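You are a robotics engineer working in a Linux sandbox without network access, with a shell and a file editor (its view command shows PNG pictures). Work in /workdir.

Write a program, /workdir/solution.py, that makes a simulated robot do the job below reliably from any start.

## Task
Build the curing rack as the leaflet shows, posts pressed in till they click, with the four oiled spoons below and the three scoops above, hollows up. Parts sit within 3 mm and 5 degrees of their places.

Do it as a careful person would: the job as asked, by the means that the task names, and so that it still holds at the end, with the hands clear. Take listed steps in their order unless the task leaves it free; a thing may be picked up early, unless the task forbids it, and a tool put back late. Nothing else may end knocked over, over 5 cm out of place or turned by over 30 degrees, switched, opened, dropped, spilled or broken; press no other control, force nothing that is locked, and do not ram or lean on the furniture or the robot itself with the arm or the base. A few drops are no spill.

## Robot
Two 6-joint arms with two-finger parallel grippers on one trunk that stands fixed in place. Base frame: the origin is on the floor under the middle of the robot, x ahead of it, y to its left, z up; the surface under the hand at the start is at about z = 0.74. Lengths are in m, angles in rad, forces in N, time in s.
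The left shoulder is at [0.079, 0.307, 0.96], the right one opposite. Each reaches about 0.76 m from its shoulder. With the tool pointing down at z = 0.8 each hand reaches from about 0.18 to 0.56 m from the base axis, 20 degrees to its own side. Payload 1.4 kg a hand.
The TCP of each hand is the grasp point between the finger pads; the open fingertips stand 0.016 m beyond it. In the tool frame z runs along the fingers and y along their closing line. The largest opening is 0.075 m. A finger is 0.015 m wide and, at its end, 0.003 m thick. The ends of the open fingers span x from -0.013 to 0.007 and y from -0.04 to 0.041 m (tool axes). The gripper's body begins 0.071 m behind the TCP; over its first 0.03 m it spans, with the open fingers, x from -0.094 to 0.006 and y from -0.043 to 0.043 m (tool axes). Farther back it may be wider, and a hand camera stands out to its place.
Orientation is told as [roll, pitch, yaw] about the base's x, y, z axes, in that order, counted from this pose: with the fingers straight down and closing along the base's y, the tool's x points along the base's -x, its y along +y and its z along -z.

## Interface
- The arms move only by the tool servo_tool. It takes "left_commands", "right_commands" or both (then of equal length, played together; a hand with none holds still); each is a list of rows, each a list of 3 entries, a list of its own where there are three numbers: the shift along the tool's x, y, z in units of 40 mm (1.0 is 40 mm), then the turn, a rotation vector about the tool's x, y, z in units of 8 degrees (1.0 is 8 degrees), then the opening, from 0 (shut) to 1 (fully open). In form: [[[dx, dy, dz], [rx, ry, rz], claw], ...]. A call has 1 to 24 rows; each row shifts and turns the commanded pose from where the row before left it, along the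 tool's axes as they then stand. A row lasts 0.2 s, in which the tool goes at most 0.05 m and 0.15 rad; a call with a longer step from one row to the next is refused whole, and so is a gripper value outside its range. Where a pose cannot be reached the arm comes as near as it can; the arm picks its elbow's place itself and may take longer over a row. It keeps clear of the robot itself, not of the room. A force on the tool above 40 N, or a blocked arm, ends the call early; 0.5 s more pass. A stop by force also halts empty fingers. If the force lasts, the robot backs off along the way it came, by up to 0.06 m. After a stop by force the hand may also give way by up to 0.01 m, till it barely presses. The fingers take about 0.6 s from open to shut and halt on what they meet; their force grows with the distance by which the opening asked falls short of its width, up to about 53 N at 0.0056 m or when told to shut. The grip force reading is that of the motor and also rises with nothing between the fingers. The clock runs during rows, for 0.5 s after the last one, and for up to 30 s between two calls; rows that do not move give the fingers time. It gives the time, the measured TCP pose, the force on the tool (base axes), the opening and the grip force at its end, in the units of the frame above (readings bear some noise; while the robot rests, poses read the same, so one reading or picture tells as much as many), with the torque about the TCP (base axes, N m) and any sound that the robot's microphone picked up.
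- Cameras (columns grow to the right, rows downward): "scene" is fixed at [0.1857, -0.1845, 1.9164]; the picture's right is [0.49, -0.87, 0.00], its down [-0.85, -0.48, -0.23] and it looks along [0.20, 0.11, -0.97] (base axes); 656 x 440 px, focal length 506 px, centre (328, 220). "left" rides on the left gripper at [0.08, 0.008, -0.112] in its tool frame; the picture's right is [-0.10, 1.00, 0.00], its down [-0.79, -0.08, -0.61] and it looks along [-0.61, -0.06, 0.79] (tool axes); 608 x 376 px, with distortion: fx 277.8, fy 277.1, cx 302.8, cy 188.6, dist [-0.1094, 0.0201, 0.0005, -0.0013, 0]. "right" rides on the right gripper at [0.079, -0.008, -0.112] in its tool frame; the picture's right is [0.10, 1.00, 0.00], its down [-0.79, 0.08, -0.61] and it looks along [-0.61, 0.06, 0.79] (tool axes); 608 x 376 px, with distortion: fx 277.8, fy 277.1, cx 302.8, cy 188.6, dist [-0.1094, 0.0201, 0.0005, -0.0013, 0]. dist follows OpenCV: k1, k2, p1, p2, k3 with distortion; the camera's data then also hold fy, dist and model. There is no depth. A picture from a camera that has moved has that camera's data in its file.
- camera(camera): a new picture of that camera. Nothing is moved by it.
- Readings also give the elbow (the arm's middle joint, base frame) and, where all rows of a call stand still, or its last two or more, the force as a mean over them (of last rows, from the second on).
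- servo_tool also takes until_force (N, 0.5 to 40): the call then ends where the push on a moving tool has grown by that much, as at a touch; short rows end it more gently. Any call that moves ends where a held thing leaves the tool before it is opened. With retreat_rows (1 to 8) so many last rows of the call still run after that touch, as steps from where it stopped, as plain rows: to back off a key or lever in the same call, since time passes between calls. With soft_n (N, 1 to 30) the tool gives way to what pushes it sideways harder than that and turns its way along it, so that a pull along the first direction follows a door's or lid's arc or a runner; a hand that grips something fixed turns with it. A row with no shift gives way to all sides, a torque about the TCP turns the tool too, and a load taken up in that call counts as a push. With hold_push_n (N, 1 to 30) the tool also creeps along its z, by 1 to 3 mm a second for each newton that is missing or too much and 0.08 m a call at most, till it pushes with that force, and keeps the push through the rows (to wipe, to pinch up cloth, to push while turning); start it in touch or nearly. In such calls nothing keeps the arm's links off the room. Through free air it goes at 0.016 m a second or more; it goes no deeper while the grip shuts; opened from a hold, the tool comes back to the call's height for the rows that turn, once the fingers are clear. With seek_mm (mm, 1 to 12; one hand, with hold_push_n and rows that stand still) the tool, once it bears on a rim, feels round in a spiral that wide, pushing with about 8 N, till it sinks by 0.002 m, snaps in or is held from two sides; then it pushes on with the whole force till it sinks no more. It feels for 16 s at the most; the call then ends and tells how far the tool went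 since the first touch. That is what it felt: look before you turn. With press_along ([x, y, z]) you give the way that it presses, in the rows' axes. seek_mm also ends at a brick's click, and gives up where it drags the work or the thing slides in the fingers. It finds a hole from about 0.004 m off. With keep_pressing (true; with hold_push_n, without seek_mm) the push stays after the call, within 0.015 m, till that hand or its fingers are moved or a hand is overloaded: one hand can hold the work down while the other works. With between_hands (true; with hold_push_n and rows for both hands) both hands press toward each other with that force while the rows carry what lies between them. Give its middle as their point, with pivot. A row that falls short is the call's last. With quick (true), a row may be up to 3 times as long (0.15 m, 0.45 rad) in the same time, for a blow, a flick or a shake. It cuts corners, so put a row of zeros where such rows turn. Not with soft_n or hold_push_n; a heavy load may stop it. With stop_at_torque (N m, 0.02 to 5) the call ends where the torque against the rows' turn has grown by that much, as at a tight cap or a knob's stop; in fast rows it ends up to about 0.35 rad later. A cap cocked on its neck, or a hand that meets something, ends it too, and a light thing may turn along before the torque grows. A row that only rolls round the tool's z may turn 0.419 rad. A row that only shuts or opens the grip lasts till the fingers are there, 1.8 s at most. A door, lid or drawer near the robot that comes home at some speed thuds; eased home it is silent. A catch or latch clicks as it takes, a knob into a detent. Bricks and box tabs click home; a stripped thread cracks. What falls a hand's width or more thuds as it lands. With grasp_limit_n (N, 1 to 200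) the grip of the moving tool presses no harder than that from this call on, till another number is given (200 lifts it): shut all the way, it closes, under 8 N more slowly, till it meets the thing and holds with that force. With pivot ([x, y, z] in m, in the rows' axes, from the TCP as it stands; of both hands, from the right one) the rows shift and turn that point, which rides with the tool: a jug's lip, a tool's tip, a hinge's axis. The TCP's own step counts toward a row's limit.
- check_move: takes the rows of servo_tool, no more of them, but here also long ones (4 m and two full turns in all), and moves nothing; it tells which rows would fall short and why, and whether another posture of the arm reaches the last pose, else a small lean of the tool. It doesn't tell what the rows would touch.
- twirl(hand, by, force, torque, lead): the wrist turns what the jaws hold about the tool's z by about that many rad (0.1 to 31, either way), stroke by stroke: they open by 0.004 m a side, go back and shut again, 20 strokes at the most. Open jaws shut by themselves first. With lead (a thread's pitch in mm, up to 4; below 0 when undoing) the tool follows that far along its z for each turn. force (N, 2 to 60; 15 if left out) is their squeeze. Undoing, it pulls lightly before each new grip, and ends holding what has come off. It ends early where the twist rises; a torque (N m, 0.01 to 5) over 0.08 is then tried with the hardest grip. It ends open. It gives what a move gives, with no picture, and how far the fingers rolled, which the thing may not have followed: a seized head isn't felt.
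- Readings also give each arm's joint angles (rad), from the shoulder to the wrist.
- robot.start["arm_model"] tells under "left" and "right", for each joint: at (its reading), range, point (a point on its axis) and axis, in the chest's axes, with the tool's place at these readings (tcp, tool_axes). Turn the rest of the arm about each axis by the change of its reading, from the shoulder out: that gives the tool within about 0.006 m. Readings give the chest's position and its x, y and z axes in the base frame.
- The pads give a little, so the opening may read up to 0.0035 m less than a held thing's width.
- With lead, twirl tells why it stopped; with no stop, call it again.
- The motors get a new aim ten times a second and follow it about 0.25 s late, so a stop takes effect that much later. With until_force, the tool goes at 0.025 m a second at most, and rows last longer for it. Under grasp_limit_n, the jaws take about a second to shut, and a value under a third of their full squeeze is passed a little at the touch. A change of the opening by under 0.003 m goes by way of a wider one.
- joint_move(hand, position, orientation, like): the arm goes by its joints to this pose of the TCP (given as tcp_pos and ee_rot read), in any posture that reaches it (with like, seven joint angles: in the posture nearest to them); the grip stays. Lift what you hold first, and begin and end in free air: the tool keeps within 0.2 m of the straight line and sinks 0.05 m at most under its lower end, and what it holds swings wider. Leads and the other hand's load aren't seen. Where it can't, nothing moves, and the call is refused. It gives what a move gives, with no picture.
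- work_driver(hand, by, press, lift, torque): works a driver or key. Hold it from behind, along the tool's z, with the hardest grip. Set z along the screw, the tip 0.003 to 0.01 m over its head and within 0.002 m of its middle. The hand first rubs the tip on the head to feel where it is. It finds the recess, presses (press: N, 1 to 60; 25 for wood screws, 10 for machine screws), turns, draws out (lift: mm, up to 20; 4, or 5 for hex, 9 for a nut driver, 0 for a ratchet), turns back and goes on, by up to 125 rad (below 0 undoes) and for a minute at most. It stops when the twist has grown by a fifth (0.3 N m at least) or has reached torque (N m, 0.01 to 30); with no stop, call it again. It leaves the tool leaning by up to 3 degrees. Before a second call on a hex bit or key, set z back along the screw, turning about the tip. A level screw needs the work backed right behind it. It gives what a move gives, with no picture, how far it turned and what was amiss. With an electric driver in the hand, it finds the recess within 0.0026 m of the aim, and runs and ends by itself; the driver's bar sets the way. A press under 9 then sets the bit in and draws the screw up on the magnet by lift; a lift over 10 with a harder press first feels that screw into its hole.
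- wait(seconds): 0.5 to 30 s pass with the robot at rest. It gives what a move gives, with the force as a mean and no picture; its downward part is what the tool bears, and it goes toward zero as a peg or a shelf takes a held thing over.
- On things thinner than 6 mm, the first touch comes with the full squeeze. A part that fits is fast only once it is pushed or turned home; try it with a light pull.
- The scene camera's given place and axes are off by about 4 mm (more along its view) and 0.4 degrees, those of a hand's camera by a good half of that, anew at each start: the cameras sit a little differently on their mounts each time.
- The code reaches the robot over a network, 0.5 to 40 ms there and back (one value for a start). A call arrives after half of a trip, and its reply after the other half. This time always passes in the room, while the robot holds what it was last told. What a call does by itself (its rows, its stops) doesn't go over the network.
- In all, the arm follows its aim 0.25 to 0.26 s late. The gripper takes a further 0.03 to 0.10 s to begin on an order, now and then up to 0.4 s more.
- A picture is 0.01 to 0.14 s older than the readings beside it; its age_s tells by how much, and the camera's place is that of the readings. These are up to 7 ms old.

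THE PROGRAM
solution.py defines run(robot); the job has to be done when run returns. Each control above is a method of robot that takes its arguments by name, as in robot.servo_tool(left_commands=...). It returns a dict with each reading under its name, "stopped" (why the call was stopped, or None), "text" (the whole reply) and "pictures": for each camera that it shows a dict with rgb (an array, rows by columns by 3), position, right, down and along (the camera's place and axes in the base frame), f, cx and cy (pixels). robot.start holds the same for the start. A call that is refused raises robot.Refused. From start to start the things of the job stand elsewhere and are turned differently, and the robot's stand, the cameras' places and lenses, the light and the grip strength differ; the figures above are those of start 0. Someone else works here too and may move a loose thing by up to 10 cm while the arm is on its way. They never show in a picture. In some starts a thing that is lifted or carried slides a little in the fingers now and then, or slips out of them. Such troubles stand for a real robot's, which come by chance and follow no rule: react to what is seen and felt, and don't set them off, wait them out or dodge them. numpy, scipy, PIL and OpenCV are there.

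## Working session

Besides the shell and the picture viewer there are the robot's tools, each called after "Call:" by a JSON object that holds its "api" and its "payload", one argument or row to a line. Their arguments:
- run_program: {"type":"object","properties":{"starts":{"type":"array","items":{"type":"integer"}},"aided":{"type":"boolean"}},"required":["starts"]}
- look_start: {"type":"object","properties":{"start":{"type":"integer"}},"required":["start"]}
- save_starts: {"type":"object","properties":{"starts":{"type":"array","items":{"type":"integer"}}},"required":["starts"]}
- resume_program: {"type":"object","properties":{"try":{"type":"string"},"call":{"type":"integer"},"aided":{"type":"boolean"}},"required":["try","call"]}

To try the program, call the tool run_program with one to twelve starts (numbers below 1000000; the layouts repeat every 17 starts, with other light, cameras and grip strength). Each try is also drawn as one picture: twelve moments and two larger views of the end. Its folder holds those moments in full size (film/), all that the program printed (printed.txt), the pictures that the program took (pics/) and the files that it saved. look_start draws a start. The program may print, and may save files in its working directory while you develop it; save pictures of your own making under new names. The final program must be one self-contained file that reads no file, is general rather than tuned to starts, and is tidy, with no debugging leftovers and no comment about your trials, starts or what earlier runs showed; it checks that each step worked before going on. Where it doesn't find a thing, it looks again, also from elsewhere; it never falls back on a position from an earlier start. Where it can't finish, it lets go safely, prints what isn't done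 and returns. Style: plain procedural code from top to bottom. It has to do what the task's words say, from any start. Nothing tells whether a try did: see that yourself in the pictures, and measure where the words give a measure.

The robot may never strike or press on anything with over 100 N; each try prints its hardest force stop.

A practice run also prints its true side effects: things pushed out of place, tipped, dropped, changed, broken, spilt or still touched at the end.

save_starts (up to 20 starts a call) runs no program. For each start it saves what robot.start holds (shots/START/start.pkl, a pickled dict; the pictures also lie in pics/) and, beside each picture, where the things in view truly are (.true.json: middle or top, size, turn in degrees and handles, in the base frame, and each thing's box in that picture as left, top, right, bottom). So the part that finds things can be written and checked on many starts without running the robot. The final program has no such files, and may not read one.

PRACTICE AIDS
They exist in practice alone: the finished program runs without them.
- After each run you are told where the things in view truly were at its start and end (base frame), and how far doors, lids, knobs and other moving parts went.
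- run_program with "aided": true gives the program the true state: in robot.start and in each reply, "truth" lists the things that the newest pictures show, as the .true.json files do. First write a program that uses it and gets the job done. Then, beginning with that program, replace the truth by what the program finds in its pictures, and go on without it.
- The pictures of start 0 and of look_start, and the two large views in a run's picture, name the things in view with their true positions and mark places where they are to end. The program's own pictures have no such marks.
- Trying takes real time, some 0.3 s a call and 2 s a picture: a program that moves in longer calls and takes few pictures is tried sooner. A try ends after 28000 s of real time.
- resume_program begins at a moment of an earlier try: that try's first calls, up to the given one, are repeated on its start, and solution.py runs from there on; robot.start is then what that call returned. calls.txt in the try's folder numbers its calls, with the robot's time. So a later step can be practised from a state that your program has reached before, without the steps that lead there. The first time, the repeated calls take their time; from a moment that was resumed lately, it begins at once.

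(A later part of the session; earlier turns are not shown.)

Call:
{"api": "run_program", "payload": {
  "starts": [34,35,36,37,38,39,40,41,42]
}}

```text
start 34: the program ran to its end; ended at 103 s after 70 calls; force stops 0; side effects: none; picture: runs/006_start34/film.png
truly, at the start (base frame, m): drip board middle [0.487, -0.06, 0.749], turned -93.0 degrees; spacer middle [0.269, -0.098, 0.753], turned 81.0 degrees; spacer middle [0.599, 0.026, 0.753], turned -175.0 degrees; spacer middle [0.264, -0.38, 0.753], turned -153.0 degrees; spacer middle [0.362, 0.068, 0.753], turned 31.0 degrees; spoon handle comb middle [0.426, -0.603, 0.751], turned 179.0 degrees; spoon bowl comb middle [0.323, -0.102, 0.751], turned 87.0 degrees; oiled spoon middle [0.372, 0.439, 0.746], turned -3.0 degrees; oiled spoon middle [0.381, 0.303, 0.76], turned 30.0 degrees; oiled spoon middle [0.387, 0.214, 0.76], turned 9.0 degrees; oiled spoon middle [0.369, 0.127, 0.759], turned -1.0 degrees; scoop handle comb middle [0.521, -0.305, 0.751], turned -13.0 degrees; scoop bowl comb middle [0.434, -0.406, 0.751], turned 0.0 degrees; oiled scoop middle [0.616, 0.366, 0.764], turned 22.0 degrees; oiled scoop middle [0.676, 0.237, 0.76], turned 177.0 degrees; oiled scoop middle [0.611, 0.161, 0.764], turned -5.0 degrees
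truly, at the end (base frame, m): drip board middle [0.487, -0.06, 0.749], turned -93.0 degrees; spacer middle [0.269, -0.098, 0.753], turned 81.0 degrees; spacer middle [0.599, 0.026, 0.753], turned -175.0 degrees; spacer middle [0.264, -0.38, 0.753], turned -153.0 degrees; spacer middle [0.362, 0.068, 0.753], turned 31.0 degrees; spoon handle comb middle [0.426, -0.603, 0.751], turned 179.0 degrees; spoon bowl comb middle [0.323, -0.102, 0.751], turned 87.0 degrees; oiled spoon middle [0.372, 0.439, 0.746], turned -3.0 degrees; oiled spoon middle [0.381, 0.303, 0.76], turned 30.0 degrees; oiled spoon middle [0.387, 0.214, 0.76], turned 9.0 degrees; oiled spoon middle [0.369, 0.127, 0.759], turned -1.0 degrees; scoop handle comb middle [0.521, -0.305, 0.751], turned -13.0 degrees; scoop bowl comb middle [0.434, -0.406, 0.751], turned 0.0 degrees; oiled scoop middle [0.616, 0.366, 0.764], turned 22.0 degrees; oiled scoop middle [0.676, 0.237, 0.76], turned 177.0 degrees; oiled scoop middle [0.611, 0.161, 0.764], turned -5.0 degrees
[1.2 1.  0.9 1.4]
cpu 3

start 35: the program ran to its end; ended at 102 s after 70 calls; force stops 0; side effects: none; picture: runs/006_start35/film.png
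truly, at the start (base frame, m): drip board middle [0.446, 0.019, 0.749], turned 89.0 degrees; spacer middle [0.248, 0.139, 0.753], turned 26.0 degrees; spacer middle [0.301, 0.068, 0.753], turned -133.0 degrees; spacer middle [0.279, -0.064, 0.753], turned -4.0 degrees; spacer middle [0.306, 0.008, 0.753], turned 15.0 degrees; spoon handle comb middle [0.452, -0.328, 0.751], turned -8.0 degrees; spoon bowl comb middle [0.351, -0.183, 0.751], turned -4.0 degrees; oiled spoon middle [0.317, 0.484, 0.755], turned -162.0 degrees; oiled spoon middle [0.304, 0.372, 0.76], turned 2.0 degrees; oiled spoon middle [0.311, 0.302, 0.76], turned -3.0 degrees; oiled spoon middle [0.307, 0.233, 0.76], turned -3.0 degrees; scoop handle comb middle [0.356, -0.247, 0.751], turned 4.0 degrees; scoop bowl comb middle [0.39, -0.511, 0.751], turned -10.0 degrees; oiled scoop middle [0.559, 0.486, 0.75], turned -78.0 degrees; oiled scoop middle [0.593, 0.342, 0.75], turned -89.0 degrees; oiled scoop middle [0.487, 0.225, 0.764], turned -1.0 degrees
truly, at the end (base frame, m): drip board middle [0.446, 0.019, 0.749], turned 89.0 degrees; spacer middle [0.248, 0.139, 0.753], turned 26.0 degrees; spacer middle [0.301, 0.068, 0.753], turned -133.0 degrees; spacer middle [0.279, -0.064, 0.753], turned -4.0 degrees; spacer middle [0.306, 0.008, 0.753], turned 15.0 degrees; spoon handle comb middle [0.452, -0.328, 0.751], turned -8.0 degrees; spoon bowl comb middle [0.351, -0.183, 0.751], turned -4.0 degrees; oiled spoon middle [0.317, 0.484, 0.755], turned -162.0 degrees; oiled spoon middle [0.304, 0.372, 0.76], turned 2.0 degrees; oiled spoon middle [0.311, 0.302, 0.76], turned -3.0 degrees; oiled spoon middle [0.307, 0.233, 0.76], turned -3.0 degrees; scoop handle comb middle [0.356, -0.247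, 0.751], turned 4.0 degrees; scoop bowl comb middle [0.39, -0.511, 0.751], turned -10.0 degrees; oiled scoop middle [0.559, 0.486, 0.75], turned -78.0 degrees; oiled scoop middle [0.593, 0.342, 0.75], turned -89.0 degrees; oiled scoop middle [0.487, 0.225, 0.764], turned -1.0 degrees
[1.5 1.4 1.5 1.4]
cpu 3

start 36: the program ran to its end; ended at 102 s after 70 calls; force stops 0; side effects: none; picture: runs/006_start36/film.png
truly, at the start (base frame, m): drip board middle [0.43, 0.1, 0.749], turned -90.0 degrees; spacer middle [0.308, 0.209, 0.753], turned -131.0 degrees; spacer middle [0.316, 0.022, 0.753], turned -100.0 degrees; spacer middle [0.54, 0.06, 0.753], turned 12.0 degrees; spacer middle [0.223, -0.006, 0.753], turned 54.0 degrees; spoon handle comb middle [0.377, -0.252, 0.751], turned -170.0 degrees; spoon bowl comb middle [0.38, -0.095, 0.751], turned 0.0 degrees; oiled spoon middle [0.289, 0.586, 0.746], turned -170.0 degrees; oiled spoon middle [0.322, 0.472, 0.76], turned 10.0 degrees; oiled spoon middle [0.29, 0.392, 0.76], turned 4.0 degrees; oiled spoon middle [0.241, 0.118, 0.746], turned 83.0 degrees; scoop handle comb middle [0.389, -0.168, 0.751], turned -9.0 degrees; scoop bowl comb middle [0.42, -0.406, 0.751], turned 179.0 degrees; oiled scoop middle [0.582, 0.633, 0.75], turned -69.0 degrees; oiled scoop middle [0.612, 0.419, 0.75], turned 166.0 degrees; oiled scoop middle [0.509, 0.361, 0.764], turned -7.0 degrees
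truly, at the end (base frame, m): drip board middle [0.43, 0.1, 0.749], turned -90.0 degrees; spacer middle [0.308, 0.209, 0.753], turned -131.0 degrees; spacer middle [0.316, 0.022, 0.753], turned -100.0 degrees; spacer middle [0.54, 0.06, 0.753], turned 12.0 degrees; spacer middle [0.223, -0.006, 0.753], turned 54.0 degrees; spoon handle comb middle [0.377, -0.252, 0.751], turned -170.0 degrees; spoon bowl comb middle [0.38, -0.095, 0.751], turned 0.0 degrees; oiled spoon middle [0.289, 0.586, 0.746], turned -170.0 degrees; oiled spoon middle [0.322, 0.472, 0.76], turned 10.0 degrees; oiled spoon middle [0.29, 0.392, 0.76], turned 4.0 degrees; oiled spoon middle [0.241, 0.118, 0.746], turned 83.0 degrees; scoop handle comb middle [0.389, -0.168, 0.751], turned -9.0 degrees; scoop bowl comb middle [0.42, -0.406, 0.751], turned 179.0 degrees; oiled scoop middle [0.582, 0.633, 0.75], turned -69.0 degrees; oiled scoop middle [0.612, 0.419, 0.75], turned 166.0 degrees; oiled scoop middle [0.509, 0.361, 0.764], turned -7.0 degrees
[1.9 1.1 1.3 1. ]
cpu 3

start 37: the program ran to its end; ended at 102 s after 70 calls; force stops 0; side effects: none; picture: runs/006_start37/film.png
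truly, at the start (base frame, m): drip board middle [0.43, -0.017, 0.749], turned 83.0 degrees; spacer middle [0.239, 0.021, 0.753], turned -51.0 degrees; spacer middle [0.254, -0.062, 0.753], turned 50.0 degrees; spacer middle [0.276, -0.13, 0.753], turned -121.0 degrees; spacer middle [0.3, 0.109, 0.753], turned 4.0 degrees; spoon handle comb middle [0.34, -0.313, 0.751], turned -3.0 degrees; spoon bowl comb middle [0.38, -0.195, 0.751], turned 0.0 degrees; oiled spoon middle [0.338, 0.468, 0.751], turned 58.0 degrees; oiled spoon middle [0.318, 0.352, 0.76], turned 0.0 degrees; oiled spoon middle [0.318, 0.283, 0.76], turned 0.0 degrees; oiled spoon middle [0.319, 0.214, 0.76], turned 0.0 degrees; scoop handle comb middle [0.398, -0.251, 0.751], turned 0.0 degrees; scoop bowl comb middle [0.341, -0.361, 0.751], turned 2.0 degrees; oiled scoop middle [0.53, 0.516, 0.75], turned -12.0 degrees; oiled scoop middle [0.503, 0.355, 0.764], turned 4.0 degrees; oiled scoop middle [0.508, 0.264, 0.764], turned 4.0 degrees
truly, at the end (base frame, m): drip board middle [0.43, -0.017, 0.749], turned 83.0 degrees; spacer middle [0.239, 0.021, 0.753], turned -51.0 degrees; spacer middle [0.254, -0.062, 0.753], turned 50.0 degrees; spacer middle [0.276, -0.13, 0.753], turned -121.0 degrees; spacer middle [0.3, 0.109, 0.753], turned 4.0 degrees; spoon handle comb middle [0.34, -0.313, 0.751], turned -3.0 degrees; spoon bowl comb middle [0.38, -0.195, 0.751], turned 0.0 degrees; oiled spoon middle [0.338, 0.468, 0.751], turned 58.0 degrees; oiled spoon middle [0.318, 0.352, 0.76], turned 0.0 degrees; oiled spoon middle [0.318, 0.283, 0.76], turned 0.0 degrees; oiled spoon middle [0.319, 0.214, 0.76], turned 0.0 degrees; scoop handle comb middle [0.398, -0.251, 0.751], turned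 0.0 degrees; scoop bowl comb middle [0.341, -0.361, 0.751], turned 2.0 degrees; oiled scoop middle [0.53, 0.516, 0.75], turned -12.0 degrees; oiled scoop middle [0.503, 0.355, 0.764], turned 4.0 degrees; oiled scoop middle [0.508, 0.264, 0.764], turned 4.0 degrees
[1.7 0.9 0.7 1.3]
cpu 3

start 38: the program ran to its end; ended at 103 s after 70 calls; force stops 0; side effects: none; picture: runs/006_start38/film.png
truly, at the start (base frame, m): drip board middle [0.493, -0.038, 0.749], turned 96.0 degrees; spacer middle [0.273, 0.044, 0.753], turned -132.0 degrees; spacer middle [0.349, -0.009, 0.753], turned -115.0 degrees; spacer middle [0.358, 0.064, 0.753], turned -115.0 degrees; spacer middle [0.334, -0.095, 0.753], turned 170.0 degrees; spoon handle comb middle [0.432, -0.354, 0.751], turned -3.0 degrees; spoon bowl comb middle [0.398, -0.219, 0.751], turned 1.0 degrees; oiled spoon middle [0.32, 0.372, 0.76], turned -179.0 degrees; oiled spoon middle [0.355, 0.311, 0.76], turned -3.0 degrees; oiled spoon middle [0.351, 0.242, 0.76], turned -3.0 degrees; oiled spoon middle [0.348, 0.173, 0.76], turned -3.0 degrees; scoop handle comb middle [0.454, -0.29, 0.751], turned -8.0 degrees; scoop bowl comb middle [0.45, -0.412, 0.751], turned 1.0 degrees; oiled scoop middle [0.611, 0.411, 0.75], turned -86.0 degrees; oiled scoop middle [0.438, 0.466, 0.75], turned 171.0 degrees; oiled scoop middle [0.529, 0.285, 0.764], turned 155.0 degrees
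truly, at the end (base frame, m): drip board middle [0.493, -0.038, 0.749], turned 96.0 degrees; spacer middle [0.273, 0.044, 0.753], turned -132.0 degrees; spacer middle [0.349, -0.009, 0.753], turned -115.0 degrees; spacer middle [0.358, 0.064, 0.753], turned -115.0 degrees; spacer middle [0.334, -0.095, 0.753], turned 170.0 degrees; spoon handle comb middle [0.432, -0.354, 0.751], turned -3.0 degrees; spoon bowl comb middle [0.398, -0.219, 0.751], turned 1.0 degrees; oiled spoon middle [0.32, 0.372, 0.76], turned -179.0 degrees; oiled spoon middle [0.355, 0.311, 0.76], turned -3.0 degrees; oiled spoon middle [0.351, 0.242, 0.76], turned -3.0 degrees; oiled spoon middle [0.348, 0.173, 0.76], turned -3.0 degrees; scoop handle comb middle [0.454, -0.29, 0.751], turned -8.0 degrees; scoop bowl comb middle [0.45, -0.412, 0.751], turned 1.0 degrees; oiled scoop middle [0.611, 0.411, 0.75], turned -86.0 degrees; oiled scoop middle [0.438, 0.466, 0.75], turned 171.0 degrees; oiled scoop middle [0.529, 0.285, 0.764], turned 155.0 degrees
[1.2 1.4 1.2 1. ]
cpu 3

start 39: the program ran to its end; ended at 103 s after 70 calls; force stops 0; side effects: none; picture: runs/006_start39/film.png
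truly, at the start (base frame, m): drip board middle [0.451, 0.133, 0.749], turned -88.0 degrees; spacer middle [0.323, 0.167, 0.753], turned 51.0 degrees; spacer middle [0.652, 0.196, 0.753], turned 127.0 degrees; spacer middle [0.574, 0.07, 0.753], turned 169.0 degrees; spacer middle [0.258, -0.033, 0.753], turned 174.0 degrees; spoon handle comb middle [0.434, -0.116, 0.751], turned -8.0 degrees; spoon bowl comb middle [0.43, -0.045, 0.751], turned 0.0 degrees; oiled spoon middle [0.317, 0.631, 0.746], turned 34.0 degrees; oiled spoon middle [0.347, 0.511, 0.76], turned 5.0 degrees; oiled spoon middle [0.379, 0.444, 0.76], turned 8.0 degrees; oiled spoon middle [0.353, 0.376, 0.759], turned 0.0 degrees; scoop handle comb middle [0.625, -0.091, 0.751], turned 87.0 degrees; scoop bowl comb middle [0.607, -0.356, 0.751], turned -169.0 degrees; oiled scoop middle [0.532, 0.598, 0.757], turned -103.0 degrees; oiled scoop middle [0.642, 0.481, 0.758], turned -166.0 degrees; oiled scoop middle [0.629, 0.381, 0.764], turned 154.0 degrees
truly, at the end (base frame, m): drip board middle [0.451, 0.133, 0.749], turned -88.0 degrees; spacer middle [0.323, 0.167, 0.753], turned 51.0 degrees; spacer middle [0.652, 0.196, 0.753], turned 127.0 degrees; spacer middle [0.574, 0.07, 0.753], turned 169.0 degrees; spacer middle [0.258, -0.033, 0.753], turned 174.0 degrees; spoon handle comb middle [0.434, -0.116, 0.751], turned -8.0 degrees; spoon bowl comb middle [0.43, -0.045, 0.751], turned 0.0 degrees; oiled spoon middle [0.317, 0.631, 0.746], turned 34.0 degrees; oiled spoon middle [0.347, 0.511, 0.76], turned 5.0 degrees; oiled spoon middle [0.379, 0.444, 0.76], turned 8.0 degrees; oiled spoon middle [0.353, 0.376, 0.759], turned 0.0 degrees; scoop handle comb middle [0.625, -0.091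, 0.751], turned 87.0 degrees; scoop bowl comb middle [0.607, -0.356, 0.751], turned -169.0 degrees; oiled scoop middle [0.532, 0.598, 0.757], turned -103.0 degrees; oiled scoop middle [0.642, 0.481, 0.758], turned -166.0 degrees; oiled scoop middle [0.629, 0.381, 0.764], turned 154.0 degrees
[2.  1.4 1.3 1.4]
cpu 3

start 40: the program ran to its end; ended at 102 s after 70 calls; force stops 0; side effects: none; picture: runs/006_start40/film.png
truly, at the start (base frame, m): drip board middle [0.492, 0.034, 0.749], turned -91.0 degrees; spacer middle [0.314, 0.229, 0.753], turned 162.0 degrees; spacer middle [0.387, 0.165, 0.753], turned 89.0 degrees; spacer middle [0.276, 0.013, 0.753], turned -103.0 degrees; spacer middle [0.284, -0.038, 0.753], turned -21.0 degrees; spoon handle comb middle [0.442, -0.263, 0.751], turned -4.0 degrees; spoon bowl comb middle [0.428, -0.148, 0.751], turned 1.0 degrees; oiled spoon middle [0.293, 0.473, 0.746], turned -90.0 degrees; oiled spoon middle [0.432, 0.425, 0.76], turned -2.0 degrees; oiled spoon middle [0.429, 0.356, 0.76], turned -2.0 degrees; oiled spoon middle [0.427, 0.287, 0.76], turned -2.0 degrees; scoop handle comb middle [0.414, -0.193, 0.751], turned -2.0 degrees; scoop bowl comb middle [0.493, -0.318, 0.751], turned -2.0 degrees; oiled scoop middle [0.691, 0.478, 0.75], turned -118.0 degrees; oiled scoop middle [0.598, 0.369, 0.764], turned -4.0 degrees; oiled scoop middle [0.587, 0.477, 0.758], turned -77.0 degrees
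truly, at the end (base frame, m): drip board middle [0.492, 0.034, 0.749], turned -91.0 degrees; spacer middle [0.314, 0.229, 0.753], turned 162.0 degrees; spacer middle [0.387, 0.165, 0.753], turned 89.0 degrees; spacer middle [0.276, 0.013, 0.753], turned -103.0 degrees; spacer middle [0.284, -0.038, 0.753], turned -21.0 degrees; spoon handle comb middle [0.442, -0.263, 0.751], turned -4.0 degrees; spoon bowl comb middle [0.428, -0.148, 0.751], turned 1.0 degrees; oiled spoon middle [0.293, 0.473, 0.746], turned -90.0 degrees; oiled spoon middle [0.432, 0.425, 0.76], turned -2.0 degrees; oiled spoon middle [0.429, 0.356, 0.76], turned -2.0 degrees; oiled spoon middle [0.427, 0.287, 0.76], turned -2.0 degrees; scoop handle comb middle [0.414, -0.193, 0.751], turned -2.0 degrees; scoop bowl comb middle [0.493, -0.318, 0.751], turned -2.0 degrees; oiled scoop middle [0.691, 0.478, 0.75], turned -118.0 degrees; oiled scoop middle [0.598, 0.369, 0.764], turned -4.0 degrees; oiled scoop middle [0.587, 0.477, 0.758], turned -77.0 degrees
[1.5 1.2 1.2 1. ]
cpu 3

start 41: the program ran to its end; ended at 104 s after 70 calls; force stops 0; side effects: none; picture: runs/006_start41/film.png
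truly, at the start (base frame, m): drip board middle [0.503, 0.202, 0.749], turned 92.0 degrees; spacer middle [0.249, 0.35, 0.753], turned 1.0 degrees; spacer middle [0.384, 0.153, 0.753], turned 126.0 degrees; spacer middle [0.308, 0.127, 0.753], turned 131.0 degrees; spacer middle [0.49, -0.153, 0.753], turned -145.0 degrees; spoon handle comb middle [0.38, -0.103, 0.751], turned 0.0 degrees; spoon bowl comb middle [0.381, 0.019, 0.751], turned -3.0 degrees; oiled spoon middle [0.424, 0.72, 0.746], turned -26.0 degrees; oiled spoon middle [0.336, 0.562, 0.76], turned -1.0 degrees; oiled spoon middle [0.296, 0.271, 0.746], turned 173.0 degrees; oiled spoon middle [0.309, 0.412, 0.76], turned 0.0 degrees; scoop handle comb middle [0.332, -0.059, 0.751], turned -1.0 degrees; scoop bowl comb middle [0.443, -0.322, 0.751], turned -160.0 degrees; oiled scoop middle [0.575, 0.624, 0.764], turned 70.0 degrees; oiled scoop middle [0.328, 0.478, 0.758], turned 174.0 degrees; oiled scoop middle [0.537, 0.392, 0.765], turned 8.0 degrees
truly, at the end (base frame, m): drip board middle [0.503, 0.202, 0.749], turned 92.0 degrees; spacer middle [0.249, 0.35, 0.753], turned 1.0 degrees; spacer middle [0.384, 0.153, 0.753], turned 126.0 degrees; spacer middle [0.308, 0.127, 0.753], turned 131.0 degrees; spacer middle [0.49, -0.153, 0.753], turned -145.0 degrees; spoon handle comb middle [0.38, -0.103, 0.751], turned 0.0 degrees; spoon bowl comb middle [0.381, 0.019, 0.751], turned -3.0 degrees; oiled spoon middle [0.424, 0.72, 0.746], turned -26.0 degrees; oiled spoon middle [0.336, 0.562, 0.76], turned -1.0 degrees; oiled spoon middle [0.296, 0.271, 0.746], turned 173.0 degrees; oiled spoon middle [0.309, 0.412, 0.76], turned 0.0 degrees; scoop handle comb middle [0.332, -0.059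, 0.751], turned -1.0 degrees; scoop bowl comb middle [0.443, -0.322, 0.751], turned -160.0 degrees; oiled scoop middle [0.575, 0.624, 0.764], turned 70.0 degrees; oiled scoop middle [0.328, 0.478, 0.758], turned 174.0 degrees; oiled scoop middle [0.537, 0.392, 0.765], turned 8.0 degrees
[1.9 1.1 1.2 0.7]
cpu 3

start 42: the program ran to its end; ended at 103 s after 70 calls; force stops 0; side effects: none; picture: runs/006_start42/film.png
truly, at the start (base frame, m): drip board middle [0.473, 0.036, 0.749], turned -87.0 degrees; spacer middle [0.331, 0.073, 0.753], turned 139.0 degrees; spacer middle [0.587, 0.063, 0.753], turned -110.0 degrees; spacer middle [0.34, -0.049, 0.753], turned -13.0 degrees; spacer middle [0.267, 0.108, 0.753], turned -179.0 degrees; spoon handle comb middle [0.457, -0.25, 0.751], turned -4.0 degrees; spoon bowl comb middle [0.434, -0.144, 0.751], turned 0.0 degrees; oiled spoon middle [0.341, 0.548, 0.746], turned -175.0 degrees; oiled spoon middle [0.354, 0.397, 0.76], turned 2.0 degrees; oiled spoon middle [0.357, 0.328, 0.76], turned 2.0 degrees; oiled spoon middle [0.36, 0.259, 0.76], turned 2.0 degrees; scoop handle comb middle [0.495, -0.191, 0.751], turned 1.0 degrees; scoop bowl comb middle [0.427, -0.303, 0.751], turned 2.0 degrees; oiled scoop middle [0.571, 0.584, 0.75], turned -70.0 degrees; oiled scoop middle [0.591, 0.43, 0.755], turned -94.0 degrees; oiled scoop middle [0.538, 0.302, 0.764], turned -2.0 degrees
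truly, at the end (base frame, m): drip board middle [0.473, 0.036, 0.749], turned -87.0 degrees; spacer middle [0.331, 0.073, 0.753], turned 139.0 degrees; spacer middle [0.587, 0.063, 0.753], turned -110.0 degrees; spacer middle [0.34, -0.049, 0.753], turned -13.0 degrees; spacer middle [0.267, 0.108, 0.753], turned -179.0 degrees; spoon handle comb middle [0.457, -0.25, 0.751], turned -4.0 degrees; spoon bowl comb middle [0.434, -0.144, 0.751], turned 0.0 degrees; oiled spoon middle [0.341, 0.548, 0.746], turned -175.0 degrees; oiled spoon middle [0.354, 0.397, 0.76], turned 2.0 degrees; oiled spoon middle [0.357, 0.328, 0.76], turned 2.0 degrees; oiled spoon middle [0.36, 0.259, 0.76], turned 2.0 degrees; scoop handle comb middle [0.495, -0.191, 0.751], turned 1.0 degrees; scoop bowl comb middle [0.427, -0.303, 0.751], turned 2.0 degrees; oiled scoop middle [0.571, 0.584, 0.75], turned -70.0 degrees; oiled scoop middle [0.591, 0.43, 0.755], turned -94.0 degrees; oiled scoop middle [0.538, 0.302, 0.764], turned -2.0 degrees
[1.3 0.9 1.5 0.9]
cpu 3
```

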